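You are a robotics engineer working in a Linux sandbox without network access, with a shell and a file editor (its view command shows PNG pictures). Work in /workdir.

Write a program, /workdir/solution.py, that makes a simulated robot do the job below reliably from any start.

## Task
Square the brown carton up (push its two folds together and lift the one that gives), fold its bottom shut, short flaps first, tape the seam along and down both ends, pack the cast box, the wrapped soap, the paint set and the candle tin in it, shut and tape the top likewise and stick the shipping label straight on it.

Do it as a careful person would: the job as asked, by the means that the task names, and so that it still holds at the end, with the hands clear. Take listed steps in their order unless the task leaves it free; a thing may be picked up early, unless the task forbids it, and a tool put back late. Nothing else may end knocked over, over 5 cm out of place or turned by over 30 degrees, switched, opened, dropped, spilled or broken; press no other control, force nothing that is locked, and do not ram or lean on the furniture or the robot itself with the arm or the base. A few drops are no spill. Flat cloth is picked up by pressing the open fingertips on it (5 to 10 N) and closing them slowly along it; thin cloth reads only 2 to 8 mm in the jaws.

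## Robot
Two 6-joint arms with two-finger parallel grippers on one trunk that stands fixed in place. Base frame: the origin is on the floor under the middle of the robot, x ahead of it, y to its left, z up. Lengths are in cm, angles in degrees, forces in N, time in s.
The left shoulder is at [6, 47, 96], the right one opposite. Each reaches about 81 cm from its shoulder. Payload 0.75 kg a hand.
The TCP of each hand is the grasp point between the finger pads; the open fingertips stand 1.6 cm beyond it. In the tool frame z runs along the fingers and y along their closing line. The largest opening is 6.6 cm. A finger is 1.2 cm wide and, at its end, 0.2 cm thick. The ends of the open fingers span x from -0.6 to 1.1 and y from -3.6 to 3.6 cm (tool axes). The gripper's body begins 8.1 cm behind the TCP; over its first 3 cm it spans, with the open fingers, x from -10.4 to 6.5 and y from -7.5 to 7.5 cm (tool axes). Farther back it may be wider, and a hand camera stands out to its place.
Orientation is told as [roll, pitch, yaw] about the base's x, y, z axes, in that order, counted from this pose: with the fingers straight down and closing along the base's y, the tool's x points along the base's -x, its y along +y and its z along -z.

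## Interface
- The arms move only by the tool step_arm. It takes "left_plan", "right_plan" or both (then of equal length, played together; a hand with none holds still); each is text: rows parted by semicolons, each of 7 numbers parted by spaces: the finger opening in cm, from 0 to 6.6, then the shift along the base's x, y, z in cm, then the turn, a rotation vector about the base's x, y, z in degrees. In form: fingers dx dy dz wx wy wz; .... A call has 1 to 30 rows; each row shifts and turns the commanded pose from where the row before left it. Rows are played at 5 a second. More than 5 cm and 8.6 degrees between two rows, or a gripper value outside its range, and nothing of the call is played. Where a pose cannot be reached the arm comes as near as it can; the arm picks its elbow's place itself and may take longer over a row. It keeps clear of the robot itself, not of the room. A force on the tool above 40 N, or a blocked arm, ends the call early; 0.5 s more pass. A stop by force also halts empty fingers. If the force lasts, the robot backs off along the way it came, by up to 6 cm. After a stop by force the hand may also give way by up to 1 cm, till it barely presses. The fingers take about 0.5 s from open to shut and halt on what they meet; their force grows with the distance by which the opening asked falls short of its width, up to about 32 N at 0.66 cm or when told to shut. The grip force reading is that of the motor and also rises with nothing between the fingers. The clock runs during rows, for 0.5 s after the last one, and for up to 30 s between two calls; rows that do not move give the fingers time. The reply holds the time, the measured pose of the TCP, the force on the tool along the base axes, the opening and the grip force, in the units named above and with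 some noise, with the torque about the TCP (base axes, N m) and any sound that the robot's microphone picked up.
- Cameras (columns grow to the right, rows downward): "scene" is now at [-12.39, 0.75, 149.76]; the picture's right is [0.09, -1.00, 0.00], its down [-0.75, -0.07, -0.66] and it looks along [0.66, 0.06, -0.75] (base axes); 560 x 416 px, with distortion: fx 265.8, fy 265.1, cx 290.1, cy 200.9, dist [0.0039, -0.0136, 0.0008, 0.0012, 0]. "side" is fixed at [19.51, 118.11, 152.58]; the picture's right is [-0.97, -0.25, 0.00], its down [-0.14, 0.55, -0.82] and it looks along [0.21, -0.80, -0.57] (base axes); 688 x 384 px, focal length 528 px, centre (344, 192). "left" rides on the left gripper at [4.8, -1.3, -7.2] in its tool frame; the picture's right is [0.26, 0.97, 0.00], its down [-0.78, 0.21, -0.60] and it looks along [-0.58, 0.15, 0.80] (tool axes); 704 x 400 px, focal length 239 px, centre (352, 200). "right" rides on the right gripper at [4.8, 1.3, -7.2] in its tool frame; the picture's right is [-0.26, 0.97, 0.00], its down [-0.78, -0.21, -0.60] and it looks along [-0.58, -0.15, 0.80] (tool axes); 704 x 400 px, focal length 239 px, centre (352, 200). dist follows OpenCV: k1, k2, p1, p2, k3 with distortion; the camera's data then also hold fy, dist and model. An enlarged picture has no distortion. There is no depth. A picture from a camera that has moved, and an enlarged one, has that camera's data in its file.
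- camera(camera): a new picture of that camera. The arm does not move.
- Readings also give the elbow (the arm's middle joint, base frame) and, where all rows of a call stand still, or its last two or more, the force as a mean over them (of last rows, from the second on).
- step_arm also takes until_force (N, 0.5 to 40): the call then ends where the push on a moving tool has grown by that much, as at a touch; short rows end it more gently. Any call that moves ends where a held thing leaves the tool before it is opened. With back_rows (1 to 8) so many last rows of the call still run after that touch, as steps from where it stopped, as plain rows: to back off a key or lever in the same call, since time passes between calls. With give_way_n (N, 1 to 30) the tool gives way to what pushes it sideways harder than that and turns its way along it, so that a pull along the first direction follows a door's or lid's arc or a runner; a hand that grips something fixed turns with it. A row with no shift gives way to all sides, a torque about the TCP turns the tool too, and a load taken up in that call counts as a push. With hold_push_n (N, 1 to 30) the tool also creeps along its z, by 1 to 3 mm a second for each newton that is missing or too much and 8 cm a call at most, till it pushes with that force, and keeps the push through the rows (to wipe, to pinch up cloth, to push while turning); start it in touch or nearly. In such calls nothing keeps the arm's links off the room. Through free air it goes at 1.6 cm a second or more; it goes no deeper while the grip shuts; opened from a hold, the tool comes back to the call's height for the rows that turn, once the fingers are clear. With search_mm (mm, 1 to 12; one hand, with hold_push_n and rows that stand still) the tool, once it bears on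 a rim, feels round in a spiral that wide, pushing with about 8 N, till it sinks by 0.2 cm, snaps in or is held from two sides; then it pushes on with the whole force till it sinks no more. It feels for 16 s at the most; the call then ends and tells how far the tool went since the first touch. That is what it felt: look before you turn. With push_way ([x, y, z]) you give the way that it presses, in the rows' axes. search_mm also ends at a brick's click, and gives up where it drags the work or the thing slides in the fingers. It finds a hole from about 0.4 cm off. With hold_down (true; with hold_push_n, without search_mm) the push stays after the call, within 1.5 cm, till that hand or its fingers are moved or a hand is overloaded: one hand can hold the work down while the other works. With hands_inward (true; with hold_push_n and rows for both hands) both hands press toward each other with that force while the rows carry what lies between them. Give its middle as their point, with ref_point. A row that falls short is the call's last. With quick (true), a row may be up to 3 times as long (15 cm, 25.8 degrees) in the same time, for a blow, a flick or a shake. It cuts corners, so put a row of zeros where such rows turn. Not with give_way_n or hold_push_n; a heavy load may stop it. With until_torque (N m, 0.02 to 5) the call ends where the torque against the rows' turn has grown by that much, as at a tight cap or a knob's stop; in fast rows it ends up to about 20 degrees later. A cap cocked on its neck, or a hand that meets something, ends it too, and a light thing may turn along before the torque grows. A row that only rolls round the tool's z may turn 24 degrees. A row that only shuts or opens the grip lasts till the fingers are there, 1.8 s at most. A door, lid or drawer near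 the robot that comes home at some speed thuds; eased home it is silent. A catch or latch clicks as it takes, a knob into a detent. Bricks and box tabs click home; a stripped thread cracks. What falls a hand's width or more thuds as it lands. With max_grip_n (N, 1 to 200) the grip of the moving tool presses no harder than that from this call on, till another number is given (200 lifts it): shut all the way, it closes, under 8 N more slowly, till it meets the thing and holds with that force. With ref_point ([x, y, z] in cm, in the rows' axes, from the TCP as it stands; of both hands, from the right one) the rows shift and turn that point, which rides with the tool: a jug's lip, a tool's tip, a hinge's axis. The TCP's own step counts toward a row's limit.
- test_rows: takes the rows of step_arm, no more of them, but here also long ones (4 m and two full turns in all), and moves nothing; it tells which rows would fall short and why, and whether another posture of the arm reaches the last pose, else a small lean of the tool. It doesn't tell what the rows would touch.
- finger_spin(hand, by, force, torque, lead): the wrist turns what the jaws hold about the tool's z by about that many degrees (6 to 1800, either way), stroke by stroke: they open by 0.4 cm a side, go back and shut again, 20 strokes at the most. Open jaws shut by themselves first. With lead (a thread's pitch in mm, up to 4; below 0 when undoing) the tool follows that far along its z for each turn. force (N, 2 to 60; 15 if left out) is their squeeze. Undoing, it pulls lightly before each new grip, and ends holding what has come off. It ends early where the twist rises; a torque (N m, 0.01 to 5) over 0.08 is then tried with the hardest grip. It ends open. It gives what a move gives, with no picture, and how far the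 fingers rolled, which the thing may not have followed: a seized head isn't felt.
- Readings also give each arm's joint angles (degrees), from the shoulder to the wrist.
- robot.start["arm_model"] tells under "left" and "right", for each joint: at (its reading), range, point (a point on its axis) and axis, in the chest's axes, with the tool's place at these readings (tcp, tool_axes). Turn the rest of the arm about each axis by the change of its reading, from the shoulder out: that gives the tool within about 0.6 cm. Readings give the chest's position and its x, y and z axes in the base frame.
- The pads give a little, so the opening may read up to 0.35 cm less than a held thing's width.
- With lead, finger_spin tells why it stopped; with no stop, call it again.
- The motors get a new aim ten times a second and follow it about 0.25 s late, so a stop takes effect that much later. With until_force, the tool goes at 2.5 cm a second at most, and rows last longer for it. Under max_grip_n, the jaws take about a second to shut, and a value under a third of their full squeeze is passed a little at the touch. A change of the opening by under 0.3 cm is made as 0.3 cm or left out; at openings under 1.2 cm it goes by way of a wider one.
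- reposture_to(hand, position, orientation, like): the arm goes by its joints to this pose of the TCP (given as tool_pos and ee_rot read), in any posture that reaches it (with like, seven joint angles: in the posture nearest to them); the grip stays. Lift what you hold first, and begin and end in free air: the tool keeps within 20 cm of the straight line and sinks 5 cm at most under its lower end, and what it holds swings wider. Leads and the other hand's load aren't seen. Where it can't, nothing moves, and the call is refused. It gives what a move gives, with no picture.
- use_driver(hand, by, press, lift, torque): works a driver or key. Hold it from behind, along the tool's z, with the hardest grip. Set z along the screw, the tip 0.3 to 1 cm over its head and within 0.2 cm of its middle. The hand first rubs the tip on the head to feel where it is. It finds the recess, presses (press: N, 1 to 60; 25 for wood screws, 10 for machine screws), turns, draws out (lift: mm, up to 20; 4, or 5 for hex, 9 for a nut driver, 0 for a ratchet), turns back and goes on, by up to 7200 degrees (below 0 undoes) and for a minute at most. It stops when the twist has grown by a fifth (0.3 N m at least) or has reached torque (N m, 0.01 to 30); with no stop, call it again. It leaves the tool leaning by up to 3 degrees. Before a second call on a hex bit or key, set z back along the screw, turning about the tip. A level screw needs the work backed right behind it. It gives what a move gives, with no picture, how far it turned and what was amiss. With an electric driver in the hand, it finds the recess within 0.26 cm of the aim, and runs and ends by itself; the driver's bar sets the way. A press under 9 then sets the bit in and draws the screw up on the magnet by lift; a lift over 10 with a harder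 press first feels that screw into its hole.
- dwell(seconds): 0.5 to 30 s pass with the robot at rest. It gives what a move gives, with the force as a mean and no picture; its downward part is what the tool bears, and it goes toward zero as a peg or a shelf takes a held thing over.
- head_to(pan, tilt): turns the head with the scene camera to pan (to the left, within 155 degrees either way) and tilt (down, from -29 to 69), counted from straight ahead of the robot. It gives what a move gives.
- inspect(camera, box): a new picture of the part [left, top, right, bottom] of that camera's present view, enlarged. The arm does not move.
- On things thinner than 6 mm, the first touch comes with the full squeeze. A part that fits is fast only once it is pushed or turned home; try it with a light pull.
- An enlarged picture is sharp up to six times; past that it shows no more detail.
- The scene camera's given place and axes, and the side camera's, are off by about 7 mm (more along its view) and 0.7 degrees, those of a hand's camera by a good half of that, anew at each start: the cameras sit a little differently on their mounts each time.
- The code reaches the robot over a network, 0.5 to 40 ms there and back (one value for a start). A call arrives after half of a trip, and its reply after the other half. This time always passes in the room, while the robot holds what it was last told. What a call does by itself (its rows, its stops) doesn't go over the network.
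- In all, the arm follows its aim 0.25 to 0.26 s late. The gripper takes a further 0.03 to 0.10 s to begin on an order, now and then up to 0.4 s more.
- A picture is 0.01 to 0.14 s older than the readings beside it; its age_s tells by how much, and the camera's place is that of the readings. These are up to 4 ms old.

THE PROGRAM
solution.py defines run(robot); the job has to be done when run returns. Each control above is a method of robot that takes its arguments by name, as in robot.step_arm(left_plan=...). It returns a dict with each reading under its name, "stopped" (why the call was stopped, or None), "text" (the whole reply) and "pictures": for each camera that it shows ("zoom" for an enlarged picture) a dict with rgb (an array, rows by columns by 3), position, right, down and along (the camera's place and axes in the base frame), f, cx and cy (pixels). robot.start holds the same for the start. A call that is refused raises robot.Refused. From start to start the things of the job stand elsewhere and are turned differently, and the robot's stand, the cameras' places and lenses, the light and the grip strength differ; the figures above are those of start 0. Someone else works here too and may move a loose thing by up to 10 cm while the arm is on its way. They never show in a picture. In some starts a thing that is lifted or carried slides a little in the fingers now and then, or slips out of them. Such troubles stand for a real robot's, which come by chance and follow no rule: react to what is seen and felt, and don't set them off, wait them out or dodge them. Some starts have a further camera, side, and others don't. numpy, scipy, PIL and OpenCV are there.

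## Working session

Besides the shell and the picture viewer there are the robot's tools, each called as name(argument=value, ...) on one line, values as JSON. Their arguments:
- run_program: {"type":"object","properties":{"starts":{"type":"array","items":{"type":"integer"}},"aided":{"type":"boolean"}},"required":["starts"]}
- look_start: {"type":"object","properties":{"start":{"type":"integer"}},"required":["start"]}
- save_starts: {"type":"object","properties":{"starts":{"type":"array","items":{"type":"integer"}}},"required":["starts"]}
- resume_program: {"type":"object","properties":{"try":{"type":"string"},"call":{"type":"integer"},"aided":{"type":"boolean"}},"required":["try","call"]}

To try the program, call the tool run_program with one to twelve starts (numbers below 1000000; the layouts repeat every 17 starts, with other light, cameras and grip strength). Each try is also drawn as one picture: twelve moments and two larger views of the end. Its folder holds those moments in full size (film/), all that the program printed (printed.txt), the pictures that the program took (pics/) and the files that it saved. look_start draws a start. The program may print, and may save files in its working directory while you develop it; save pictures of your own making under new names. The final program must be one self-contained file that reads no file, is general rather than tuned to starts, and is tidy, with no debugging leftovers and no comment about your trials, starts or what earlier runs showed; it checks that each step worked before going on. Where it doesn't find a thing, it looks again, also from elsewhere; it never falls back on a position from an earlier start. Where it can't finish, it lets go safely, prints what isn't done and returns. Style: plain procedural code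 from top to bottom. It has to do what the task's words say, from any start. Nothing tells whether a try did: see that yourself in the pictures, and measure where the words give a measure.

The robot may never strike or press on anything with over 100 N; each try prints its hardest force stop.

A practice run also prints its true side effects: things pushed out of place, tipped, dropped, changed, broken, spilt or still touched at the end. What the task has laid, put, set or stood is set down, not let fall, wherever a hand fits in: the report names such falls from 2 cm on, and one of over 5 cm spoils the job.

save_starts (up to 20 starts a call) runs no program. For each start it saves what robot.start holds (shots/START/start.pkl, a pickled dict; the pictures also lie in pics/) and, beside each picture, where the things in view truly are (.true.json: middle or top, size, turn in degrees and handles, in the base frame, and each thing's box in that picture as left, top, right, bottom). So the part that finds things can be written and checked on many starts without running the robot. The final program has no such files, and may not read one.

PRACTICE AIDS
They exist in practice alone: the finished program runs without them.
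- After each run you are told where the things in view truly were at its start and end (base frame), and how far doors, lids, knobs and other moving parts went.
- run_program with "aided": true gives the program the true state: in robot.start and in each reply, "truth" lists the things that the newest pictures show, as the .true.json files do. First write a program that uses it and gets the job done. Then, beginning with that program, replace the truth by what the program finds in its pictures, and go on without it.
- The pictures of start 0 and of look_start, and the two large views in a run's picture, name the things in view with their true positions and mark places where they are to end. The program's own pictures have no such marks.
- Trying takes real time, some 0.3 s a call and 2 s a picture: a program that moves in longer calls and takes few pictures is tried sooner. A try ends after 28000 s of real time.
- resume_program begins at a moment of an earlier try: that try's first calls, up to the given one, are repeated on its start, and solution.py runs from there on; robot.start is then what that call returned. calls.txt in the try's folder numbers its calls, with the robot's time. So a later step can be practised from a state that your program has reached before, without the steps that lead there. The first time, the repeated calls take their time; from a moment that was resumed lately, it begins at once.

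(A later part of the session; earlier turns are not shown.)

run_program(starts=[289,273,274,275,276,277,280,282,284,286,287,288], aided=true)

```text
start 289: the program ran to its end; ended at 1034 s after 465 calls; force stops 0; side effects: none; picture: runs/091_start289/film.png
truly, at the start (base frame, cm): brown carton middle [42.9, 10.0, 74.2], turned -78.0 degrees; cast box middle [39.6, 32.7, 75.5], turned -108.0 degrees; brown carton inside top [38.8, 9.1, 81.8], turned -78.0 degrees; wrapped soap middle [47.6, 32.6, 75.3], turned -90.0 degrees; paint set middle [39.2, -26.5, 75.6], turned -86.0 degrees; candle tin middle [38.5, 43.7, 75.8], turned -109.0 degrees; shipping label middle [62.8, 43.6, 81.5], turned -102.0 degrees; brown carton front bottom flap middle [34.4, 8.2, 74.2], turned to 0.0 degrees (shut 90.0, open 0.0); brown carton back bottom flap middle [37.5, -6.5, 75.1], turned to 0.0 degrees (shut 90.0, open 0.0); brown carton left bottom flap middle [34.1, 11.7, 74.8], turned to 0.0 degrees (shut 90.0, open 0.0); brown carton back wall middle [45.9, -4.7, 75.1], turned to 178.0 degrees (shut 90.0, open 0.0); brown carton left wall middle [42.2, 13.4, 74.8], turned to 2.0 degrees (shut 90.0, open 0.0); brown carton front top flap middle [51.3, 11.7, 74.2], turned to 0.0 degrees (shut 90.0, open 0.0); brown carton back top flap middle [54.4, -3.0, 75.1], turned to 0.0 degrees (shut 90.0, open 0.0); brown carton left top flap middle [50.3, 15.1, 74.8], turned to 0.0 degrees (shut 90.0, open 0.0); label feeder middle [65.3, 43.1, 77.7], turned -102.0 degrees
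truly, at the end (base frame, cm): brown carton middle [39.1, -12.9, 79.0], turned 157.0 degrees; cast box middle [44.3, -8.5, 76.2], turned 68.0 degrees; brown carton inside top [42.1, -5.8, 74.8], turned 157.0 degrees; wrapped soap middle [38.0, -7.1, 76.0], turned 68.0 degrees; paint set middle [43.0, -7.8, 79.1], turned 65.0 degrees; candle tin middle [41.6, -0.9, 76.4], turned 109.0 degrees; shipping label middle [43.9, -3.1, 84.0], turned -112.0 degrees; candle jar middle [51.0, -75.5, 77.0], turned -90.0 degrees
truly, parts that move: brown carton front bottom flap turns from 90 (shut) to 0 (open) degrees: 0 at the start, -1.4 to 90.9 on the way, 90 at the end; brown carton back bottom flap turns from 90 (shut) to 0 (open) degrees: 0 at the start, -1.5 to 90.7 on the way, 90 at the end; brown carton left bottom flap turns from 90 (shut) to 0 (open) degrees: 0 at the start, -0.5 to 171.2 on the way, 89.7 at the end; brown carton back wall turns from 90 (shut) to 0 (open) degrees: 178 at the start, 45 to 178 on the way, 91.5 at the end; brown carton left wall turns from 90 (shut) to 0 (open) degrees: 2 at the start, 2 to 135 on the way, 88.5 at the end; brown carton front top flap turns from 90 (shut) to 0 (open) degrees: 0 at the start, -2.7 to 90.8 on the way, 90.5 at the end; brown carton back top flap turns from 90 (shut) to 0 (open) degrees: 0 at the start, -115.1 to 90.7 on the way, 90.3 at the end; brown carton left top flap turns from 90 (shut) to 0 (open) degrees: 0 at the start, -1.9 to 168.7 on the way, 99.5 at the end

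start 273: the program ran to its end; ended at 1261 s after 624 calls; force stops 0; side effects: none; picture: runs/091_start273/film.png
truly, at the start (base frame, cm): brown carton middle [32.7, -12.4, 74.2], turned -61.0 degrees; cast box middle [27.0, 10.8, 75.5], turned -88.0 degrees; brown carton inside top [29.1, -14.4, 81.8], turned -61.0 degrees; wrapped soap middle [37.3, 16.9, 75.3], turned 11.0 degrees; paint set middle [26.4, -44.4, 75.6], turned -85.0 degrees; candle tin middle [26.5, 32.8, 75.8], turned 105.0 degrees; shipping label middle [53.3, 16.7, 81.5], turned -76.0 degrees; brown carton back wall middle [40.0, -25.5, 75.1], turned to 178.0 degrees (shut 90.0, open 0.0); brown carton back top flap middle [47.6, -21.3, 75.1], turned to 0.0 degrees (shut 90.0, open 0.0); brown carton back bottom flap middle [32.5, -29.7, 75.1], turned to 0.0 degrees (shut 90.0, open 0.0); brown carton left wall middle [31.0, -9.3, 74.8], turned to 2.0 degrees (shut 90.0, open 0.0); brown carton front top flap middle [40.3, -8.2, 74.2], turned to 0.0 degrees (shut 90.0, open 0.0); brown carton front bottom flap middle [25.2, -16.6, 74.2], turned to 0.0 degrees (shut 90.0, open 0.0); brown carton left top flap middle [38.2, -5.3, 74.8], turned to 0.0 degrees (shut 90.0, open 0.0); brown carton left bottom flap middle [23.8, -13.3, 74.8], turned to 0.0 degrees (shut 90.0, open 0.0); red tape gun middle [48.2, -49.1, 76.9], turned 18.0 degrees
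truly, at the end (base frame, cm): brown carton middle [36.8, -18.8, 79.0], turned 167.0 degrees; cast box middle [41.8, -13.6, 76.2], turned -103.0 degrees; brown carton inside top [38.5, -11.4, 74.8], turned 167.0 degrees; wrapped soap middle [34.8, -13.9, 75.9], turned -104.0 degrees; paint set middle [39.3, -12.7, 79.0], turned 70.0 degrees; candle tin middle [37.1, -6.2, 76.4], turned -79.0 degrees; shipping label middle [39.2, -8.6, 84.0], turned -103.0 degrees; red tape gun middle [48.2, -49.5, 76.9], turned 17.0 degrees
truly, parts that move: brown carton back wall turns from 90 (shut) to 0 (open) degrees: 178 at the start, 45 to 178 on the way, 89.9 at the end; brown carton back top flap turns from 90 (shut) to 0 (open) degrees: 0 at the start, -117.6 to 90.7 on the way, 90.1 at the end; brown carton back bottom flap turns from 90 (shut) to 0 (open) degrees: 0 at the start, -0.3 to 90.5 on the way, 90 at the end; brown carton left wall turns from 90 (shut) to 0 (open) degrees: 2 at the start, 2 to 135 on the way, 90.1 at the end; brown carton front top flap turns from 90 (shut) to 0 (open) degrees: 0 at the start, -0.8 to 90.9 on the way, 90.2 at the end; brown carton front bottom flap turns from 90 (shut) to 0 (open) degrees: 0 at the start, 0 to 90.6 on the way, 90 at the end; brown carton left top flap turns from 90 (shut) to 0 (open) degrees: 0 at the start, -1.6 to 137.8 on the way, 89.9 at the end; brown carton left bottom flap turns from 90 (shut) to 0 (open) degrees: 0 at the start, -0.1 to 169.4 on the way, 89.7 at the end

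start 274: the program ran to its end; ended at 1001 s after 478 calls; force stops 3, the hardest at 40 N; side effects: none; picture: runs/091_start274/film.png
truly, at the start (base frame, cm): brown carton middle [36.4, 4.0, 74.2], turned -102.0 degrees; cast box middle [34.3, 25.6, 75.5], turned 50.0 degrees; brown carton inside top [32.3, 4.9, 81.8], turned -102.0 degrees; wrapped soap middle [29.3, 37.9, 75.3], turned -9.0 degrees; paint set middle [22.9, -32.3, 75.6], turned -76.0 degrees; candle tin middle [47.3, 42.6, 75.8], turned 169.0 degrees; shipping label middle [51.3, 21.5, 81.5], turned -95.0 degrees; label feeder middle [53.9, 21.3, 77.7], turned -95.0 degrees; brown carton back bottom flap middle [24.8, -8.9, 75.1], turned to 0.0 degrees (shut 90.0, open 0.0); brown carton back wall middle [33.2, -10.7, 75.1], turned to 178.0 degrees (shut 90.0, open 0.0); brown carton front bottom flap middle [28.0, 5.8, 74.2], turned to 0.0 degrees (shut 90.0, open 0.0); brown carton left bottom flap middle [29.1, 9.1, 74.8], turned to 0.0 degrees (shut 90.0, open 0.0); brown carton left wall middle [37.2, 7.4, 74.8], turned to 2.0 degrees (shut 90.0, open 0.0); brown carton right bottom flap middle [24.4, -12.4, 74.4], turned to -0.0 degrees (shut 90.0, open 0.0); brown carton right wall middle [32.5, -14.1, 74.4], turned to 2.0 degrees (shut 90.0, open 0.0); brown carton back top flap middle [41.7, -12.5, 75.1], turned to 0.0 degrees (shut 90.0, open 0.0)
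truly, at the end (base frame, cm): brown carton middle [36.2, -14.2, 79.0], turned 158.0 degrees; cast box middle [41.6, -9.9, 76.2], turned -112.0 degrees; brown carton inside top [39.1, -7.1, 74.8], turned 158.0 degrees; wrapped soap middle [35.2, -8.5, 76.0], turned 68.0 degrees; paint set middle [39.7, -8.7, 79.0], turned -115.0 degrees; candle tin middle [38.6, -1.7, 76.4], turned 30.0 degrees; shipping label middle [40.1, -4.1, 84.0], turned -112.0 degrees; red tape gun middle [41.6, -40.6, 76.9], turned 37.0 degrees; candle jar middle [36.0, -85.5, 77.0], turned -90.0 degrees
truly, parts that move: brown carton back bottom flap turns from 90 (shut) to 0 (open) degrees: 0 at the start, -0.4 to 90.8 on the way, 90 at the end; brown carton back wall turns from 90 (shut) to 0 (open) degrees: 178 at the start, 45 to 178 on the way, 89.7 at the end; brown carton front bottom flap turns from 90 (shut) to 0 (open) degrees: 0 at the start, 0 to 91.2 on the way, 90 at the end; brown carton left bottom flap turns from 90 (shut) to 0 (open) degrees: 0 at the start, -1.1 to 169.4 on the way, 89.7 at the end; brown carton left wall turns from 90 (shut) to 0 (open) degrees: 2 at the start, 2 to 135 on the way, 90.3 at the end; brown carton right bottom flap turns from 90 (shut) to 0 (open) degrees: -0 at the start, -2.2 to 169.5 on the way, 89.7 at the end; brown carton right wall turns from 90 (shut) to 0 (open) degrees: 2 at the start, 2 to 135 on the way, 90.3 at the end; brown carton back top flap turns from 90 (shut) to 0 (open) degrees: 0 at the start, -118.1 to 90.8 on the way, 90.3 at the end

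start 275: the program ran to its end; ended at 1178 s after 584 calls; force stops 0; side effects: none; picture: runs/091_start275/film.png
truly, at the start (base frame, cm): brown carton middle [39.5, -15.3, 74.2], turned -64.0 degrees; cast box middle [30.8, 26.5, 75.5], turned 46.0 degrees; brown carton inside top [35.7, -17.2, 81.8], turned -64.0 degrees; wrapped soap middle [28.6, 10.8, 75.3], turned -73.0 degrees; paint set middle [23.4, -33.4, 75.6], turned -103.0 degrees; candle tin middle [41.3, 27.5, 75.8], turned -148.0 degrees; shipping label middle [40.7, 11.0, 81.5], turned -126.0 degrees; label feeder middle [42.8, 9.5, 77.7], turned -126.0 degrees; brown carton back wall middle [46.0, -28.8, 75.1], turned to 178.0 degrees (shut 90.0, open 0.0); brown carton back bottom flap middle [38.2, -32.6, 75.1], turned to 0.0 degrees (shut 90.0, open 0.0); brown carton right bottom flap middle [40.1, -35.6, 74.4], turned to -0.0 degrees (shut 90.0, open 0.0); brown carton back top flap middle [53.7, -25.1, 75.1], turned to 0.0 degrees (shut 90.0, open 0.0); brown carton left top flap middle [45.4, -8.6, 74.8], turned to 0.0 degrees (shut 90.0, open 0.0); brown carton front bottom flap middle [31.7, -19.1, 74.2], turned to 0.0 degrees (shut 90.0, open 0.0); brown carton left wall middle [37.9, -12.2, 74.8], turned to 2.0 degrees (shut 90.0, open 0.0); brown carton front top flap middle [47.2, -11.6, 74.2], turned to 0.0 degrees (shut 90.0, open 0.0)
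truly, at the end (base frame, cm): brown carton middle [37.3, -12.4, 79.0], turned 154.0 degrees; cast box middle [43.1, -8.4, 76.2], turned 63.0 degrees; brown carton inside top [40.7, -5.5, 74.8], turned 154.0 degrees; wrapped soap middle [36.8, -7.0, 75.9], turned -113.0 degrees; paint set middle [41.0, -7.6, 79.0], turned 61.0 degrees; candle tin middle [40.2, -0.6, 76.5], turned 96.0 degrees; shipping label middle [41.7, -2.8, 84.0], turned -117.0 degrees; red tape gun middle [44.9, -55.9, 76.9], turned 36.0 degrees
truly, parts that move: brown carton back wall turns from 90 (shut) to 0 (open) degrees: 178 at the start, 45 to 178 on the way, 89.4 at the end; brown carton back bottom flap turns from 90 (shut) to 0 (open) degrees: 0 at the start, 0 to 90.9 on the way, 90 at the end; brown carton right bottom flap turns from 90 (shut) to 0 (open) degrees: -0 at the start, -1.3 to 166.2 on the way, 89.7 at the end; brown carton back top flap turns from 90 (shut) to 0 (open) degrees: 0 at the start, -111 to 90.6 on the way, 90.3 at the end; brown carton left top flap turns from 90 (shut) to 0 (open) degrees: 0 at the start, -2.6 to 137.9 on the way, 90 at the end; brown carton front bottom flap turns from 90 (shut) to 0 (open) degrees: 0 at the start, 0 to 91.1 on the way, 90 at the end; brown carton left wall turns from 90 (shut) to 0 (open) degrees: 2 at the start, 2 to 135 on the way, 90.5 at the end; brown carton front top flap turns from 90 (shut) to 0 (open) degrees: 0 at the start, -2.7 to 90.8 on the way, 90.3 at the end

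start 276: the program ran to its end; ended at 1025 s after 513 calls; force stops 1, the hardest at 40 N; side effects: none; picture: runs/091_start276/film.png
truly, at the start (base frame, cm): brown carton middle [40.8, 7.9, 74.2], turned -90.0 degrees; cast box middle [24.0, 23.3, 75.5], turned 106.0 degrees; brown carton inside top [36.6, 7.9, 81.8], turned -90.0 degrees; wrapped soap middle [35.8, 27.4, 75.3], turned 7.0 degrees; paint set middle [23.6, -24.6, 75.6], turned -79.0 degrees; candle tin middle [38.9, 36.7, 75.8], turned 101.0 degrees; shipping label middle [52.5, 25.0, 81.5], turned -91.0 degrees; label feeder middle [55.1, 25.0, 77.7], turned -91.0 degrees; brown carton back bottom flap middle [32.2, -7.1, 75.1], turned to 0.0 degrees (shut 90.0, open 0.0); brown carton right bottom flap middle [32.6, -10.6, 74.4], turned to -0.0 degrees (shut 90.0, open 0.0); brown carton front bottom flap middle [32.1, 7.9, 74.2], turned to 0.0 degrees (shut 90.0, open 0.0); brown carton back wall middle [40.9, -7.0, 75.1], turned to 178.0 degrees (shut 90.0, open 0.0); brown carton left bottom flap middle [32.5, 11.4, 74.8], turned to 0.0 degrees (shut 90.0, open 0.0); brown carton right wall middle [40.9, -10.6, 74.4], turned to 2.0 degrees (shut 90.0, open 0.0); brown carton left wall middle [40.7, 11.5, 74.8], turned to 2.0 degrees (shut 90.0, open 0.0); brown carton back top flap middle [49.5, -7.0, 75.1], turned to 0.0 degrees (shut 90.0, open 0.0)
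truly, at the end (base frame, cm): brown carton middle [28.6, -9.1, 79.0], turned 170.0 degrees; cast box middle [33.1, -4.2, 76.2], turned 78.0 degrees; brown carton inside top [29.9, -1.5, 74.8], turned 170.0 degrees; wrapped soap middle [26.8, -3.6, 75.9], turned -100.0 degrees; paint set middle [30.6, -3.2, 79.0], turned 70.0 degrees; candle tin middle [28.3, 3.1, 76.4], turned 0.0 degrees; shipping label middle [30.8, 1.8, 84.0], turned -99.0 degrees; candle jar middle [36.0, -80.5, 77.0], turned -90.0 degrees; red tape gun middle [42.8, -31.9, 76.9], turned 39.0 degrees; candle jar middle [45.5, -80.5, 77.0], turned -90.0 degrees
truly, parts that move: brown carton back bottom flap turns from 90 (shut) to 0 (open) degrees: 0 at the start, -1.1 to 90.8 on the way, 90 at the end; brown carton right bottom flap turns from 90 (shut) to 0 (open) degrees: -0 at the start, -1.3 to 167.2 on the way, 89.7 at the end; brown carton front bottom flap turns from 90 (shut) to 0 (open) degrees: 0 at the start, 0 to 91.1 on the way, 90 at the end; brown carton back wall turns from 90 (shut) to 0 (open) degrees: 178 at the start, 45 to 178 on the way, 89.2 at the end; brown carton left bottom flap turns from 90 (shut) to 0 (open) degrees: 0 at the start, -0.8 to 168.4 on the way, 89.7 at the end; brown carton right wall turns from 90 (shut) to 0 (open) degrees: 2 at the start, 2 to 135 on the way, 90.8 at the end; brown carton left wall turns from 90 (shut) to 0 (open) degrees: 2 at the start, 2 to 135 on the way, 90.8 at the end; brown carton back top flap turns from 90 (shut) to 0 (open) degrees: 0 at the start, -120.6 to 90.6 on the way, 90.3 at the end

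start 277: the program ran to its end; ended at 854 s after 424 calls; force stops 0; side effects: none; picture: runs/091_start277/film.png
truly, at the start (base frame, cm): brown carton middle [35.5, -2.5, 74.2], turned -90.0 degrees; cast box middle [25.5, 17.5, 75.5], turned -88.0 degrees; brown carton inside top [31.3, -2.5, 81.8], turned -90.0 degrees; wrapped soap middle [36.0, 25.9, 75.3], turned 129.0 degrees; paint set middle [24.5, -37.0, 75.6], turned -88.0 degrees; candle tin middle [30.4, 36.7, 75.8], turned 179.0 degrees; shipping label middle [47.5, 23.0, 81.5], turned -90.0 degrees; brown carton left wall middle [35.5, 1.0, 74.8], turned to 2.0 degrees (shut 90.0, open 0.0); brown carton left bottom flap middle [27.3, 1.0, 74.8], turned to 0.0 degrees (shut 90.0, open 0.0); brown carton front bottom flap middle [26.9, -2.5, 74.2], turned to 0.0 degrees (shut 90.0, open 0.0); brown carton back wall middle [35.5, -17.5, 75.1], turned to 178.0 degrees (shut 90.0, open 0.0); brown carton left top flap middle [43.7, 1.0, 74.8], turned to 0.0 degrees (shut 90.0, open 0.0); brown carton front top flap middle [44.1, -2.5, 74.2], turned to 0.0 degrees (shut 90.0, open 0.0); brown carton back bottom flap middle [26.9, -17.5, 75.1], turned to 0.0 degrees (shut 90.0, open 0.0); brown carton back top flap middle [44.1, -17.5, 75.1], turned to 0.0 degrees (shut 90.0, open 0.0); label feeder middle [50.1, 23.0, 77.7], turned -90.0 degrees
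truly, at the end (base frame, cm): brown carton middle [36.6, -14.3, 79.0], turned 162.0 degrees; cast box middle [41.7, -9.7, 76.2], turned -110.0 degrees; brown carton inside top [39.0, -7.0, 74.8], turned 162.0 degrees; wrapped soap middle [35.1, -8.7, 76.0], turned 71.0 degrees; paint set middle [39.8, -8.8, 79.0], turned -110.0 degrees; candle tin middle [37.8, -2.0, 76.5], turned 71.0 degrees; shipping label middle [39.8, -4.1, 84.0], turned -109.0 degrees; red tape gun middle [42.5, -44.9, 76.9], turned 32.0 degrees
truly, parts that move: brown carton left wall turns from 90 (shut) to 0 (open) degrees: 2 at the start, 2 to 135 on the way, 90.6 at the end; brown carton left bottom flap turns from 90 (shut) to 0 (open) degrees: 0 at the start, -2 to 168.5 on the way, 89.7 at the end; brown carton front bottom flap turns from 90 (shut) to 0 (open) degrees: 0 at the start, 0 to 91 on the way, 90 at the end; brown carton back wall turns from 90 (shut) to 0 (open) degrees: 178 at the start, 45 to 178 on the way, 89.4 at the end; brown carton left top flap turns from 90 (shut) to 0 (open) degrees: 0 at the start, -1.4 to 137.8 on the way, 89.9 at the end; brown carton front top flap turns from 90 (shut) to 0 (open) degrees: 0 at the start, -1.1 to 90.8 on the way, 90.2 at the end; brown carton back bottom flap turns from 90 (shut) to 0 (open) degrees: 0 at the start, 0 to 90.9 on the way, 90 at the end; brown carton back top flap turns from 90 (shut) to 0 (open) degrees: 0 at the start, -118.1 to 90.6 on the way, 90.2 at the end

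start 280: the program ran to its end; ended at 836 s after 417 calls; force stops 0; side effects: none; picture: runs/091_start280/film.png
truly, at the start (base frame, cm): brown carton middle [36.1, -4.5, 74.2], turned -97.0 degrees; cast box middle [26.2, 30.7, 75.5], turned 5.0 degrees; brown carton inside top [31.9, -3.9, 81.8], turned -97.0 degrees; wrapped soap middle [27.6, 15.6, 75.3], turned 50.0 degrees; paint set middle [25.7, -41.7, 75.6], turned -109.0 degrees; candle tin middle [48.7, 37.8, 75.8], turned 21.0 degrees; shipping label middle [49.4, 21.4, 81.5], turned -120.0 degrees; brown carton left wall middle [36.6, -1.0, 74.8], turned to 2.0 degrees (shut 90.0, open 0.0); brown carton front bottom flap middle [27.6, -3.4, 74.2], turned to 0.0 degrees (shut 90.0, open 0.0); brown carton left bottom flap middle [28.4, 0.1, 74.8], turned to 0.0 degrees (shut 90.0, open 0.0); brown carton back wall middle [34.2, -19.3, 75.1], turned to 178.0 degrees (shut 90.0, open 0.0); brown carton front top flap middle [44.7, -5.6, 74.2], turned to 0.0 degrees (shut 90.0, open 0.0); brown carton left top flap middle [44.7, -2.0, 74.8], turned to 0.0 degrees (shut 90.0, open 0.0); brown carton back bottom flap middle [25.7, -18.2, 75.1], turned to 0.0 degrees (shut 90.0, open 0.0); brown carton back top flap middle [42.8, -20.4, 75.1], turned to 0.0 degrees (shut 90.0, open 0.0); label feeder middle [51.6, 20.1, 77.7], turned -120.0 degrees
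truly, at the end (base frame, cm): brown carton middle [37.1, -15.1, 79.0], turned 158.0 degrees; cast box middle [42.1, -10.5, 76.1], turned 68.0 degrees; brown carton inside top [40.0, -8.0, 74.8], turned 158.0 degrees; wrapped soap middle [35.9, -9.2, 76.0], turned 68.0 degrees; paint set middle [41.1, -9.8, 79.1], turned -112.0 degrees; candle tin middle [39.2, -2.7, 76.5], turned -121.0 degrees; shipping label middle [42.1, -5.0, 83.9], turned -112.0 degrees; red tape gun middle [46.2, -43.3, 76.9], turned 53.0 degrees
truly, parts that move: brown carton left wall turns from 90 (shut) to 0 (open) degrees: 2 at the start, 2 to 135 on the way, 89.3 at the end; brown carton front bottom flap turns from 90 (shut) to 0 (open) degrees: 0 at the start, 0 to 91.3 on the way, 90 at the end; brown carton left bottom flap turns from 90 (shut) to 0 (open) degrees: 0 at the start, -1.8 to 168.3 on the way, 89.7 at the end; brown carton back wall turns from 90 (shut) to 0 (open) degrees: 178 at the start, 45 to 178 on the way, 90.7 at the end; brown carton front top flap turns from 90 (shut) to 0 (open) degrees: 0 at the start, -0.8 to 91.2 on the way, 90.9 at the end; brown carton left top flap turns from 90 (shut) to 0 (open) degrees: 0 at the start, -1.5 to 170.9 on the way, 101.5 at the end; brown carton back bottom flap turns from 90 (shut) to 0 (open) degrees: 0 at the start, -0.4 to 90.9 on the way, 90 at the end; brown carton back top flap turns from 90 (shut) to 0 (open) degrees: 0 at the start, -116.6 to 90.9 on the way, 90.8 at the end

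start 282: the program ran to its end; ended at 1149 s after 563 calls; force stops 0; side effects: none; picture: runs/091_start282/film.png
truly, at the start (base frame, cm): brown carton middle [29.0, -16.5, 74.2], turned -68.0 degrees; cast box middle [30.4, 16.9, 75.5], turned -149.0 degrees; brown carton inside top [25.1, -18.1, 81.8], turned -68.0 degrees; wrapped soap middle [34.8, 6.1, 75.3], turned 45.0 degrees; paint set middle [22.0, -46.4, 75.6], turned -85.0 degrees; candle tin middle [38.5, 31.1, 75.8], turned 73.0 degrees; shipping label middle [49.3, 10.5, 81.5], turned -72.0 degrees; brown carton left top flap middle [35.3, -10.1, 74.8], turned to 0.0 degrees (shut 90.0, open 0.0); label feeder middle [51.8, 11.2, 77.7], turned -72.0 degrees; brown carton front top flap middle [37.0, -13.2, 74.2], turned to 0.0 degrees (shut 90.0, open 0.0); brown carton left wall middle [27.7, -13.2, 74.8], turned to 2.0 degrees (shut 90.0, open 0.0); brown carton right wall middle [36.0, -33.6, 74.4], turned to 2.0 degrees (shut 90.0, open 0.0); brown carton back wall middle [34.7, -30.4, 75.1], turned to 178.0 degrees (shut 90.0, open 0.0); brown carton right top flap middle [43.6, -30.5, 74.4], turned to -0.0 degrees (shut 90.0, open 0.0); brown carton back top flap middle [42.7, -27.1, 75.1], turned to 0.0 degrees (shut 90.0, open 0.0); brown carton right bottom flap middle [28.4, -36.7, 74.4], turned to -0.0 degrees (shut 90.0, open 0.0)
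truly, at the end (base frame, cm): brown carton middle [29.1, -27.3, 79.0], turned 147.0 degrees; cast box middle [35.9, -23.6, 76.2], turned -123.0 degrees; brown carton inside top [33.3, -20.9, 74.8], turned 147.0 degrees; wrapped soap middle [30.1, -21.2, 75.9], turned -123.0 degrees; paint set middle [33.6, -22.2, 79.0], turned 50.0 degrees; candle tin middle [33.7, -15.4, 76.5], turned -46.0 degrees; shipping label middle [34.8, -18.7, 84.0], turned -123.0 degrees; red tape gun middle [45.4, -56.9, 76.9], turned 15.0 degrees; brown carton front top flap middle [31.2, -24.1, 83.8], turned to 90.4 degrees (shut 90.0, open 0.0); brown carton left top flap middle [39.5, -24.9, 83.3], turned to 91.2 degrees (shut 90.0, open 0.0); brown carton left wall middle [42.7, -27.0, 79.0], turned to 90.2 degrees (shut 90.0, open 0.0); brown carton back top flap middle [35.5, -17.7, 83.8], turned to 90.4 degrees (shut 90.0, open 0.0); brown carton front bottom flap middle [31.2, -24.1, 74.2], turned to 90.0 degrees (shut 90.0, open 0.0)
truly, parts that move: brown carton left top flap turns from 90 (shut) to 0 (open) degrees: 0 at the start, -1.4 to 137.9 on the way, 91.2 at the end; brown carton front top flap turns from 90 (shut) to 0 (open) degrees: 0 at the start, -1.1 to 91.2 on the way, 90.4 at the end; brown carton left wall turns from 90 (shut) to 0 (open) degrees: 2 at the start, 2 to 135 on the way, 90.2 at the end; brown carton right wall turns from 90 (shut) to 0 (open) degrees: 2 at the start, 2 to 135 on the way, 90.2 at the end; brown carton back wall turns from 90 (shut) to 0 (open) degrees: 178 at the start, 45 to 178 on the way, 89.8 at the end; brown carton right top flap turns from 90 (shut) to 0 (open) degrees: -0 at the start, -0 to 172 on the way, 104 at the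 end; brown carton back top flap turns from 90 (shut) to 0 (open) degrees: 0 at the start, -121.1 to 91 on the way, 90.4 at the end; brown carton right bottom flap turns from 90 (shut) to 0 (open) degrees: -0 at the start, -1.3 to 167.6 on the way, 89.7 at the end

start 284: the program ran to its end; ended at 1014 s after 508 calls; force stops 1, the hardest at 49 N; side effects: none; picture: runs/091_start284/film.png
truly, at the start (base frame, cm): brown carton middle [35.4, -4.7, 74.2], turned -70.0 degrees; cast box middle [30.7, 17.3, 75.5], turned 102.0 degrees; brown carton inside top [31.4, -6.2, 81.8], turned -70.0 degrees; wrapped soap middle [39.7, 15.3, 75.3], turned -71.0 degrees; paint set middle [27.2, -38.6, 75.6], turned -92.0 degrees; candle tin middle [54.2, 14.5, 75.8], turned -126.0 degrees; shipping label middle [37.6, 32.4, 81.5], turned -91.0 degrees; brown carton back bottom flap middle [32.4, -21.8, 75.1], turned to 0.0 degrees (shut 90.0, open 0.0); brown carton back wall middle [40.5, -18.8, 75.1], turned to 178.0 degrees (shut 90.0, open 0.0); brown carton front bottom flap middle [27.3, -7.7, 74.2], turned to 0.0 degrees (shut 90.0, open 0.0); brown carton left bottom flap middle [26.4, -4.3, 74.8], turned to 0.0 degrees (shut 90.0, open 0.0); label feeder middle [40.2, 32.3, 77.7], turned -91.0 degrees; brown carton left wall middle [34.2, -1.4, 74.8], turned to 2.0 degrees (shut 90.0, open 0.0); brown carton back top flap middle [48.6, -15.8, 75.1], turned to 0.0 degrees (shut 90.0, open 0.0); brown carton front top flap middle [43.5, -1.8, 74.2], turned to 0.0 degrees (shut 90.0, open 0.0); brown carton left top flap middle [41.9, 1.4, 74.8], turned to 0.0 degrees (shut 90.0, open 0.0)
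truly, at the end (base frame, cm): brown carton middle [35.2, -15.6, 79.0], turned 165.0 degrees; cast box middle [39.6, -11.7, 76.2], turned -105.0 degrees; brown carton inside top [37.2, -8.2, 74.8], turned 165.0 degrees; wrapped soap middle [33.7, -10.3, 75.9], turned -105.0 degrees; paint set middle [38.1, -9.6, 79.0], turned -113.0 degrees; candle tin middle [35.8, -3.7, 76.4], turned 129.0 degrees; shipping label middle [37.5, 32.5, 81.5], turned -93.0 degrees; brown carton back top flap middle [38.3, -4.4, 83.8], turned to 90.3 degrees (shut 90.0, open 0.0); brown carton front top flap middle [36.2, -11.9, 83.8], turned to 90.2 degrees (shut 90.0, open 0.0); brown carton right wall middle [26.4, -5.3, 79.0], turned to 90.3 degrees (shut 90.0, open 0.0); brown carton back wall middle [39.2, -0.7, 79.0], turned to 89.7 degrees (shut 90.0, open 0.0); brown carton left top flap middle [44.4, -10.0, 83.4], turned to 90.0 degrees (shut 90.0, open 0.0); brown carton back bottom flap middle [38.3, -4.4, 74.2], turned to 90.0 degrees (shut 90.0, open 0.0); brown carton front bottom flap middle [36.2, -11.9, 74.2], turned to 90.0 degrees (shut 90.0, open 0.0); brown carton left wall middle [48.1, -11.0, 79.0], turned to 90.3 degrees (shut 90.0, open 0.0); brown carton left bottom flap middle [44.4, -10.0, 74.5], turned to 89.7 degrees (shut 90.0, open 0.0)
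truly, parts that move: brown carton back bottom flap turns from 90 (shut) to 0 (open) degrees: 0 at the start, 0 to 91 on the way, 90 at the end; brown carton back wall turns from 90 (shut) to 0 (open) degrees: 178 at the start, 45 to 178 on the way, 89.7 at the end; brown carton front bottom flap turns from 90 (shut) to 0 (open) degrees: 0 at the start, 0 to 91.4 on the way, 90 at the end; brown carton left bottom flap turns from 90 (shut) to 0 (open) degrees: 0 at the start, -1 to 168 on the way, 89.7 at the end; brown carton left wall turns from 90 (shut) to 0 (open) degrees: 2 at the start, 2 to 135 on the way, 90.3 at the end; brown carton back top flap turns from 90 (shut) to 0 (open) degrees: 0 at the start, -117.8 to 90.6 on the way, 90.3 at the end; brown carton front top flap turns from 90 (shut) to 0 (open) degrees: 0 at the start, -1 to 90.8 on the way, 90.2 at the end; brown carton left top flap turns from 90 (shut) to 0 (open) degrees: 0 at the start, -1.5 to 137.8 on the way, 90 at the end

start 286: the program ran to its end; ended at 866 s after 419 calls; force stops 0; side effects: none; picture: runs/091_start286/film.png
truly, at the start (base frame, cm): brown carton middle [31.1, 1.4, 74.2], turned -89.0 degrees; cast box middle [39.6, 28.5, 75.5], turned 8.0 degrees; brown carton inside top [26.9, 1.4, 81.8], turned -89.0 degrees; wrapped soap middle [36.6, 18.1, 75.3], turned -6.0 degrees; paint set middle [22.7, -34.1, 75.6], turned -77.0 degrees; candle tin middle [26.5, 24.0, 75.8], turned -77.0 degrees; shipping label middle [52.4, 29.4, 81.5], turned -103.0 degrees; label feeder middle [54.9, 28.8, 77.7], turned -103.0 degrees; brown carton left top flap middle [39.3, 5.0, 74.8], turned to 0.0 degrees (shut 90.0, open 0.0); brown carton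 back wall middle [31.2, -13.6, 75.1], turned to 178.0 degrees (shut 90.0, open 0.0); brown carton back bottom flap middle [22.6, -13.7, 75.1], turned to 0.0 degrees (shut 90.0, open 0.0); brown carton left wall middle [31.0, 4.9, 74.8], turned to 2.0 degrees (shut 90.0, open 0.0); brown carton right wall middle [31.3, -17.1, 74.4], turned to 2.0 degrees (shut 90.0, open 0.0); brown carton front bottom flap middle [22.4, 1.3, 74.2], turned to 0.0 degrees (shut 90.0, open 0.0); brown carton right bottom flap middle [23.0, -17.2, 74.4], turned to -0.0 degrees (shut 90.0, open 0.0); brown carton back top flap middle [39.9, -13.5, 75.1], turned to 0.0 degrees (shut 90.0, open 0.0)
truly, at the end (base frame, cm): brown carton middle [36.8, -13.8, 79.0], turned 162.0 degrees; cast box middle [42.1, -8.4, 76.2], turned -109.0 degrees; brown carton inside top [39.2, -6.5, 74.8], turned 162.0 degrees; wrapped soap middle [35.6, -7.9, 75.9], turned -108.0 degrees; paint set middle [39.8, -7.7, 79.0], turned 62.0 degrees; candle tin middle [38.2, -1.4, 76.5], turned 119.0 degrees; shipping label middle [40.4, -3.1, 84.0], turned -108.0 degrees; red tape gun middle [43.9, -43.4, 76.9], turned 32.0 degrees; candle jar middle [36.0, -85.5, 77.0], turned -90.0 degrees
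truly, parts that move: brown carton left top flap turns from 90 (shut) to 0 (open) degrees: 0 at the start, -1.5 to 137.8 on the way, 89.9 at the end; brown carton back wall turns from 90 (shut) to 0 (open) degrees: 178 at the start, 45 to 178 on the way, 89.8 at the end; brown carton back bottom flap turns from 90 (shut) to 0 (open) degrees: 0 at the start, 0 to 90.6 on the way, 90 at the end; brown carton left wall turns from 90 (shut) to 0 (open) degrees: 2 at the start, 2 to 135 on the way, 90.2 at the end; brown carton right wall turns from 90 (shut) to 0 (open) degrees: 2 at the start, 2 to 135 on the way, 90.2 at the end; brown carton front bottom flap turns from 90 (shut) to 0 (open) degrees: 0 at the start, 0 to 90.8 on the way, 90 at the end; brown carton right bottom flap turns from 90 (shut) to 0 (open) degrees: -0 at the start, -1.3 to 168.3 on the way, 89.7 at the end; brown carton back top flap turns from 90 (shut) to 0 (open) degrees: 0 at the start, -120.6 to 90.7 on the way, 90.1 at the end

start 287: the program ran to its end; ended at 1004 s after 491 calls; force stops 0; side effects: none; picture: runs/091_start287/film.png
truly, at the start (base frame, cm): brown carton middle [35.5, -12.5, 74.2], turned -90.0 degrees; cast box middle [25.5, 7.5, 75.5], turned -88.0 degrees; brown carton inside top [31.3, -12.5, 81.8], turned -90.0 degrees; wrapped soap middle [37.5, 7.0, 75.3], turned 151.0 degrees; paint set middle [24.5, -47.0, 75.6], turned -88.0 degrees; candle tin middle [36.1, 21.9, 75.8], turned 41.0 degrees; shipping label middle [47.5, 13.0, 81.5], turned -90.0 degrees; brown carton back top flap middle [44.1, -27.5, 75.1], turned to 0.0 degrees (shut 90.0, open 0.0); brown carton right top flap middle [43.7, -31.0, 74.4], turned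 to -0.0 degrees (shut 90.0, open 0.0); brown carton back wall middle [35.5, -27.5, 75.1], turned to 178.0 degrees (shut 90.0, open 0.0); brown carton right wall middle [35.5, -31.0, 74.4], turned to 2.0 degrees (shut 90.0, open 0.0); label feeder middle [50.1, 13.0, 77.7], turned -90.0 degrees; brown carton left wall middle [35.5, -9.0, 74.8], turned to 2.0 degrees (shut 90.0, open 0.0); brown carton left bottom flap middle [27.3, -9.0, 74.8], turned to 0.0 degrees (shut 90.0, open 0.0); brown carton back bottom flap middle [26.9, -27.5, 75.1], turned to 0.0 degrees (shut 90.0, open 0.0); brown carton left top flap middle [43.7, -9.0, 74.8], turned to 0.0 degrees (shut 90.0, open 0.0)
truly, at the end (base frame, cm): brown carton middle [37.0, -18.1, 79.0], turned 165.0 degrees; cast box middle [42.7, -12.9, 76.2], turned -105.0 degrees; brown carton inside top [39.0, -10.7, 74.8], turned 165.0 degrees; wrapped soap middle [35.8, -12.4, 75.9], turned -106.0 degrees; paint set middle [40.5, -11.9, 79.5], turned 71.0 degrees; candle tin middle [38.2, -5.8, 76.4], turned -91.0 degrees; shipping label middle [39.6, -7.6, 84.0], turned -105.0 degrees; red tape gun middle [42.5, -55.1, 76.9], turned 33.0 degrees
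truly, parts that move: brown carton back top flap turns from 90 (shut) to 0 (open) degrees: 0 at the start, -119.7 to 90.6 on the way, 90.3 at the end; brown carton right top flap turns from 90 (shut) to 0 (open) degrees: -0 at the start, -0 to 170.6 on the way, 98.6 at the end; brown carton back wall turns from 90 (shut) to 0 (open) degrees: 178 at the start, 45 to 178 on the way, 89.3 at the end; brown carton right wall turns from 90 (shut) to 0 (open) degrees: 2 at the start, 2 to 135 on the way, 90.7 at the end; brown carton left wall turns from 90 (shut) to 0 (open) degrees: 2 at the start, 2 to 135 on the way, 90.7 at the end; brown carton left bottom flap turns from 90 (shut) to 0 (open) degrees: 0 at the start, -0.8 to 169.3 on the way, 89.7 at the end; brown carton back bottom flap turns from 90 (shut) to 0 (open) degrees: 0 at the start, 0 to 91 on the way, 90 at the end; brown carton left top flap turns from 90 (shut) to 0 (open) degrees: 0 at the start, -1.6 to 137.7 on the way, 90 at the end

start 288: the program ran to its end; ended at 948 s after 445 calls; force stops 0; side effects: none; picture: runs/091_start288/film.png
truly, at the start (base frame, cm): brown carton middle [35.8, 2.5, 74.2], turned -64.0 degrees; cast box middle [29.8, 22.7, 75.5], turned 0.0 degrees; brown carton inside top [32.1, 0.6, 81.8], turned -64.0 degrees; wrapped soap middle [40.3, 26.5, 75.3], turned -84.0 degrees; paint set middle [26.2, -32.1, 75.6], turned -53.0 degrees; candle tin middle [39.8, 48.3, 75.8], turned -37.0 degrees; shipping label middle [51.2, 25.9, 81.5], turned -107.0 degrees; brown carton front bottom flap middle [28.1, -1.4, 74.2], turned to 0.0 degrees (shut 90.0, open 0.0); brown carton left bottom flap middle [26.9, 1.9, 74.8], turned to 0.0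 degrees (shut 90.0, open 0.0); brown carton back bottom flap middle [34.8, -14.8, 75.1], turned to 0.0 degrees (shut 90.0, open 0.0); brown carton left wall middle [34.3, 5.6, 74.8], turned to 2.0 degrees (shut 90.0, open 0.0); brown carton back wall middle [42.5, -11.0, 75.1], turned to 178.0 degrees (shut 90.0, open 0.0); label feeder middle [53.7, 25.1, 77.7], turned -107.0 degrees; brown carton left top flap middle [41.7, 9.3, 74.8], turned to 0.0 degrees (shut 90.0, open 0.0); brown carton front top flap middle [43.6, 6.3, 74.2], turned to 0.0 degrees (shut 90.0, open 0.0); brown carton back top flap middle [50.3, -7.1, 75.1], turned to 0.0 degrees (shut 90.0, open 0.0)
truly, at the end (base frame, cm): brown carton middle [36.5, -13.5, 79.0], turned 162.0 degrees; cast box middle [41.6, -9.3, 76.2], turned 71.0 degrees; brown carton inside top [38.8, -6.2, 74.8], turned 162.0 degrees; wrapped soap middle [35.1, -8.0, 75.9], turned -110.0 degrees; paint set middle [39.5, -7.6, 79.0], turned 64.0 degrees; candle tin middle [37.9, -1.1, 76.5], turned -174.0 degrees; shipping label middle [40.2, -3.2, 84.0], turned -109.0 degrees; candle jar middle [36.0, -80.5, 77.0], turned -90.0 degrees; candle jar middle [45.5, -80.5, 77.0], turned -90.0 degrees; red tape gun middle [48.2, -36.0, 76.9], turned 29.0 degrees
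truly, parts that move: brown carton front bottom flap turns from 90 (shut) to 0 (open) degrees: 0 at the start, 0 to 91 on the way, 90 at the end; brown carton left bottom flap turns from 90 (shut) to 0 (open) degrees: 0 at the start, -2.2 to 169.5 on the way, 89.7 at the end; brown carton back bottom flap turns from 90 (shut) to 0 (open) degrees: 0 at the start, 0 to 90.9 on the way, 90 at the end; brown carton left wall turns from 90 (shut) to 0 (open) degrees: 2 at the start, 2 to 135 on the way, 90.7 at the end; brown carton back wall turns from 90 (shut) to 0 (open) degrees: 178 at the start, 45 to 178 on the way, 89.3 at the end; brown carton left top flap turns from 90 (shut) to 0 (open) degrees: 0 at the start, -1.5 to 137.8 on the way, 90 at the end; brown carton front top flap turns from 90 (shut) to 0 (open) degrees: 0 at the start, -1.1 to 90.8 on the way, 90 at the end; brown carton back top flap turns from 90 (shut) to 0 (open) degrees: 0 at the start, -114.8 to 90.6 on the way, 90.3 at the end
```

```bash
cd /workdir; for s in 289 273 274 275 276 277 280 282 284 286 287 288; do echo "== $s"; cat runs/091_start$s/printed.txt | tail -5 | cut -c1-250; done
```

```text
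== 289
== 273
== 274
== 275
== 276
== 277
== 280
== 282
== 284
== 286
== 287
== 288
```

```bash
cd /workdir; ./lgs 091_start284 8 8 | cut -c1-260 | head -60; cat dev/src/90_label.py dev/src/99.py
```

```text
437 == 8 sticking the label on t=950 wall=1726
439 again feeder [40.97 32.49 -3.12] err [ 0.87 0.09 -0.12] 0.95
440 ! travel<come_to ["left hand out of reach, approached as far as the arm can: row 4 (row 4: the arm would meet the robot's body; short by 0.7 cm and 1.0 degrees)"]
441 again feeder [40.91 32.49 -3.16] err [ 0.81 0.09 -0.16] 0.95
442 on feeder [40.97 32.49 -3.36] 0.99
443 ! arrive<take_label ["left hand out of reach, approached as far as the arm can: row 1 (row 1: the arm would meet the robot's body; short by 1.2 cm and 0.0 degrees)"]
444 ! arrive<take_label ["left hand out of reach, approached as far as the arm can: row 1 (row 1: the arm would meet the robot's body; short by 1.3 cm and 0.0 degrees)"]
445 ! arrive<take_label ["left hand out of reach, approached as far as the arm can: row 1 (row 1: the arm would meet the robot's body; short by 1.3 cm and 0.0 degrees)"]
446 ! take_label<stick_label row 4 (left hand): F passed its limit at 49 N (the readings 
447 label l e(-0.2,0.1,0.1) F(11,-2,-1) w0.0 ktf=90 | (35.2,-15.6,79.0) 165 90
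451 label [-4.78 3.02 40.58] 0.40 [37.5, 32.5, 81.5] -93.0 [ 37.18 -8.21 165. ]
452 on feeder [41.07 32.49 -3.16] 0.81
455 again feeder [40.91 32.49 -3.28] err [ 0.81 0.09 -0.28] 0.95
456 ! travel<come_to ["left hand out of reach, approached as far as the arm can: row 5 (row 5: the arm would meet the robot's body; short by 0.8 cm and 1.0 degrees)"]
457 again feeder [40.91 32.49 -3.12] err [ 0.81 0.09 -0.12] 0.94
458 on feeder [40.97 32.49 -3.32] 1.00
459 ! arrive<take_label ["left hand out of reach, approached as far as the arm can: row 1 (row 1: the arm would meet the robot's body; short by 1.4 cm and 0.0 degrees)"]
460 ! arrive<take_label ["left hand out of reach, approached as far as the arm can: row 1 (row 1: the arm would meet the robot's body; short by 1.4 cm and 0.0 degrees)"]
461 ! arrive<take_label ["left hand out of reach, approached as far as the arm can: row 1 (row 1: the arm would meet the robot's body; short by 1.4 cm and 0.0 degrees)"]
462 ! take_label<stick_label ["left hand out of reach, approached as far as the arm can: row 1 (row 1: the arm would meet the robot's body; short by 0.8 cm and 0.0 degree
463 label l e(-0.0,0.0,-0.0) F(-1,0,2) w0.0 ktf=90 | (35.2,-15.6,79.0) 165 90
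464 ! take_label<stick_label ["left hand out of reach, approached as far as the arm can: row 1 (row 1: the arm would meet the robot's body; short by 0.8 cm and 0.0 degree
467 label [-4.9 3.06 40.58] 0.40 [37.5, 32.5, 81.5] -93.0 [ 37.18 -8.21 165. ]
468 on feeder [41.01 32.49 -2.9 ] 0.81
471 again feeder [40.97 32.49 -3.16] err [ 0.87 0.09 -0.16] 0.95
472 ! travel<come_to ["left hand out of reach, approached as far as the arm can: row 5 (row 5: the arm would meet the robot's body; short by 1.0 cm and 1.0 degrees)"]
473 again feeder [40.97 32.49 -3.2 ] err [ 0.87 0.09 -0.2 ] 0.95
474 on feeder [40.97 32.49 -3.4 ] 0.99
475 ! arrive<take_label ["left hand out of reach, approached as far as the arm can: row 1 (row 1: the arm would meet the robot's body; short by 1.3 cm and 0.0 degrees)"]
476 ! arrive<take_label ["left hand out of reach, approached as far as the arm can: row 1 (row 1: the arm would meet the robot's body; short by 1.4 cm and 0.0 degrees)"]
477 ! arrive<take_label ["left hand out of reach, approached as far as the arm can: row 1 (row 1: the arm would meet the robot's body; short by 1.4 cm and 0.0 degrees)"]
478 ! take_label<stick_label ["left hand out of reach, approached as far as the arm can: row 1 (row 1: the arm would meet the robot's body; short by 0.8 cm and 0.0 degree
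479 label l e(0.0,-0.0,-0.0) F(-1,-2,3) w0.0 ktf=90 | (35.2,-15.6,79.0) 165 90
483 label [-3.7 2.96 3.62] 0.14 [37.5, 32.5, 81.5] -93.0 [ 37.18 -8.21 165. ]
484 on feeder [41.03 32.49 -3.03] 0.81
485 FAILED Trouble('I cannot take the label') ftf=90 ktf=90 ltf=90 | (35.2,-15.6,79.0) 165 90 
# ---------------------------------------------------------------- the label
LID = UPRIGHT + 0.6
LABEL_ASIDE = -3.2
LABEL_EDGES = (LABEL_ASIDE - 3.8, LABEL_ASIDE + 3.8)
HELD_LABEL = [("white", np.vstack([grid((u,), LABEL_EDGES, (z,)) for u, z in ((5.5, 95.3), (0, 94), (-4.9, 91.1))]))]
STUCK_LABEL = [("white", grid((-5.7, 5.7), LABEL_EDGES, (LID,)))]


def at_label(place, depth, up=0):
    """The left fingers above and below the label's near edge, so deep along it."""
    dip = np.interp(spot(place, -28, 0, 0)[0], (13, 20), (42, 22))  # steeper where the wrist is over the robot's deck
    return spot(place, depth - 8.3, 0, 81.6 + up), lean(place[2], dip, 90)


def laying_label(place, slope):
    """The left hand with the label's far end on the carton."""
    c, s = cos_sin(slope)
    return spot(place, 9.9 * c - 5.7, LABEL_ASIDE, LID + 0.1 + 9.9 * s), lean(place[2] + 180, 35, 90)


def on_label(place, u, height):
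    return spot(place, u, LABEL_ASIDE, LID + height), lean(place[2] - 90, 65)


def labelling_room(place, least):
    taking = np.vstack([hand_points(at_label(S.places["feeder"], *way), 3.5) for way in ((1.5, 0), (-3, 0), (-8.5, 4))])
    return least_of(least, lambda: clearance(taking, [(place, 11.3, 7.9, LID)]) + 0.5,
                    lambda: slack([{"left": laying_label(place, slope), "right": on_label(place, -4, 0)} for slope in (12, 60)], least))


def view_label(point, shown=None):
    """A view in which the label is white all over, with its print and in any light."""
    picture = view(point, 11, shown)
    picture["colours"][np.isin(picture["colours"], [list(COLOURS).index(name) for name in ("pink", "red")])] = list(COLOURS).index("white")
    return picture


def label_on_feeder():
    """The place that the feeder would have if the label lay straight on it, or None where the label is gone."""
    place, fit = locate(view_label(spot(S.places["feeder"], -2.6, 0, 81.5)), SHAPES["feeder"][:1], S.places["feeder"], 3, 24)
    log('  on feeder', place, '%.2f' % fit)  #dev
    return place if fit > 0.6 else None


def take_label():
    S.width["left"] = 3.5
    come_to("feeder", lambda place: {"left": at_label(place, -6, 7)})
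    come_to("feeder", lambda place: {"left": at_label(place, -4, 1)})
    label = label_on_feeder()
    if label is None:
        raise Trouble("the label is not on its feeder")
    arrive(left=at_label(label, -2.5, 0.2))
    press(left=at_label(label, 1.5), cm=0.7)
    jaws(left=0)
    st('label', 'left')  #dev
    press(left=[at_label(label, -0.5, 1), at_label(label, -8.5, 4)], cm=0.6)
    press(left=at_label(label, -10, 18), cm=1.5)
    S.load["left"], S.taken_from["left"] = [grid((-3.8, 3.8), (-2, 2), (5, 9.9))], (at_label(label, 1.5, 0.5), 14, -1)


def see_label(shape, z):
    """How far the label is off its place and heading on the carton, and whether it was seen."""
    place, fit = locate(view_label(spot(S.carton, 0, LABEL_ASIDE, z), "left"), shape, S.carton, 3, 24)
    log('  label', place - S.carton, '%.2f' % fit, D.truth.get('shipping label', {}).get('centre'), D.truth.get('shipping label', {}).get('yaw'), true_carton())  #dev
    return (place - S.carton) * (fit > 0.5), fit > 0.5


def stick_label():
    for _ in range(3):
        take_label()
        travel(left=(spot(S.carton, 4, LABEL_ASIDE, 95), lean(S.carton[2] + 180, 8, 90)))
        askew, held = see_label(HELD_LABEL, 93)
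        if held or label_on_feeder() is None:
            break
        jaws(left=3.5)
        S.load["left"] = []
    else:
        raise Trouble("I cannot take the label")
    S.taken.add("feeder")  # without its label it is no longer looked for
    del S.places["feeder"]
    S.width["right"] = 2
    come_to_carton(lambda place: {"left": shifted(laying_label(place - askew, 48), 4 * UP),
                                  "right": shifted(on_label(place, -5, 7), rz(place[2]) @ (-3, 8, 0))})
    arrive(left=shifted(laying_label(S.carton - askew, 48), 1.5 * UP))
    press(left=[laying_label(S.carton - askew, slope) for slope in (48, 40, 30, 20, 12)], cm=0.7)
    move(right=[on_label(S.carton, -3.8, 5), on_label(S.carton, -3.8, 1.3)])
    press(right=on_label(S.carton, -3.8, 0), cm=0.4)
    st('pressed', 'right')  #dev
    jaws(left=1.5)
    S.load["left"] = []
    press(left=[shifted(S.goal["left"], rz(S.carton[2]) @ way) for way in ((4, 0, 0.5), (7, -3, 8))], cm=0.7)
    park("left")
    lift(1.5, "right")
    S.width["right"] = 3
    press(right=[on_label(across(S.carton, v), u, height) for u in (-2.8, 2.8) for v in (0, -2.5, 2.5)
                 for height in (1.6, 0, 0, 1.6)], cm=0.9)
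    lift(6, "right")
    see_carton()
    askew, seen = see_label(STUCK_LABEL, LID)
    if not seen or abs(askew[2]) > 8:
        S.doubts.append("the label may not lie straight on the carton")


# ---------------------------------------------------------------- the job
def look_around():
    del S.blocks["unknown"], S.blocks["behind"]
    look_over_table()
    for side in (1, -1):
        survey_again(side)
    for name in ("cast box", "wrapped soap", "candle tin") * 2:
        if S.places[name][1] < 9.5:
            set_aside(name)


def closing_room(place, least):
    return least_of(least, lambda: folding_room(place, least), lambda: taping_room(place, least))


def finishing_room(place, least):
    return least_of(least, lambda: labelling_room(place, least), lambda: closing_room(place, least))


def let_go():
    """Set down what the hands hold and take them out of the way."""
    S.busy = set()
    for h in HANDS:
        try:
            if S.load[h]:
                put_back(h)
            jaws(**{h: OPEN})
            back_off({h: 5 * UP})
            park(h)
        except (Trouble, S.robot.Refused):
            print("The %s hand stays where it is." % h)


STEPS = [("matching arms and camera", calibrate), ("finding the things and making room", look_around), ("squaring the carton up", square_up),
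         ("standing it on end", stand_on_end), ("shutting and taping the bottom", lambda: shut_and_tape(closing_room)),
         ("turning it over", turn_over), ("packing", pack), ("shutting and taping the top", lambda: shut_and_tape(finishing_room)),
         ("sticking the label on", stick_label)]


def run(robot):
    begin(robot)
    for i, (_, step) in enumerate(STEPS):
        try:
            step()
        except (Trouble, robot.Refused, ValueError, cv2.error) as trouble:
            print("Stopped: %s. Not done: %s." % (trouble, ", ".join(words for words, _ in STEPS[i:])))
            let_go()
            return
    print("Finished" + "".join(", but " + doubt for doubt in S.doubts) + ".")
```

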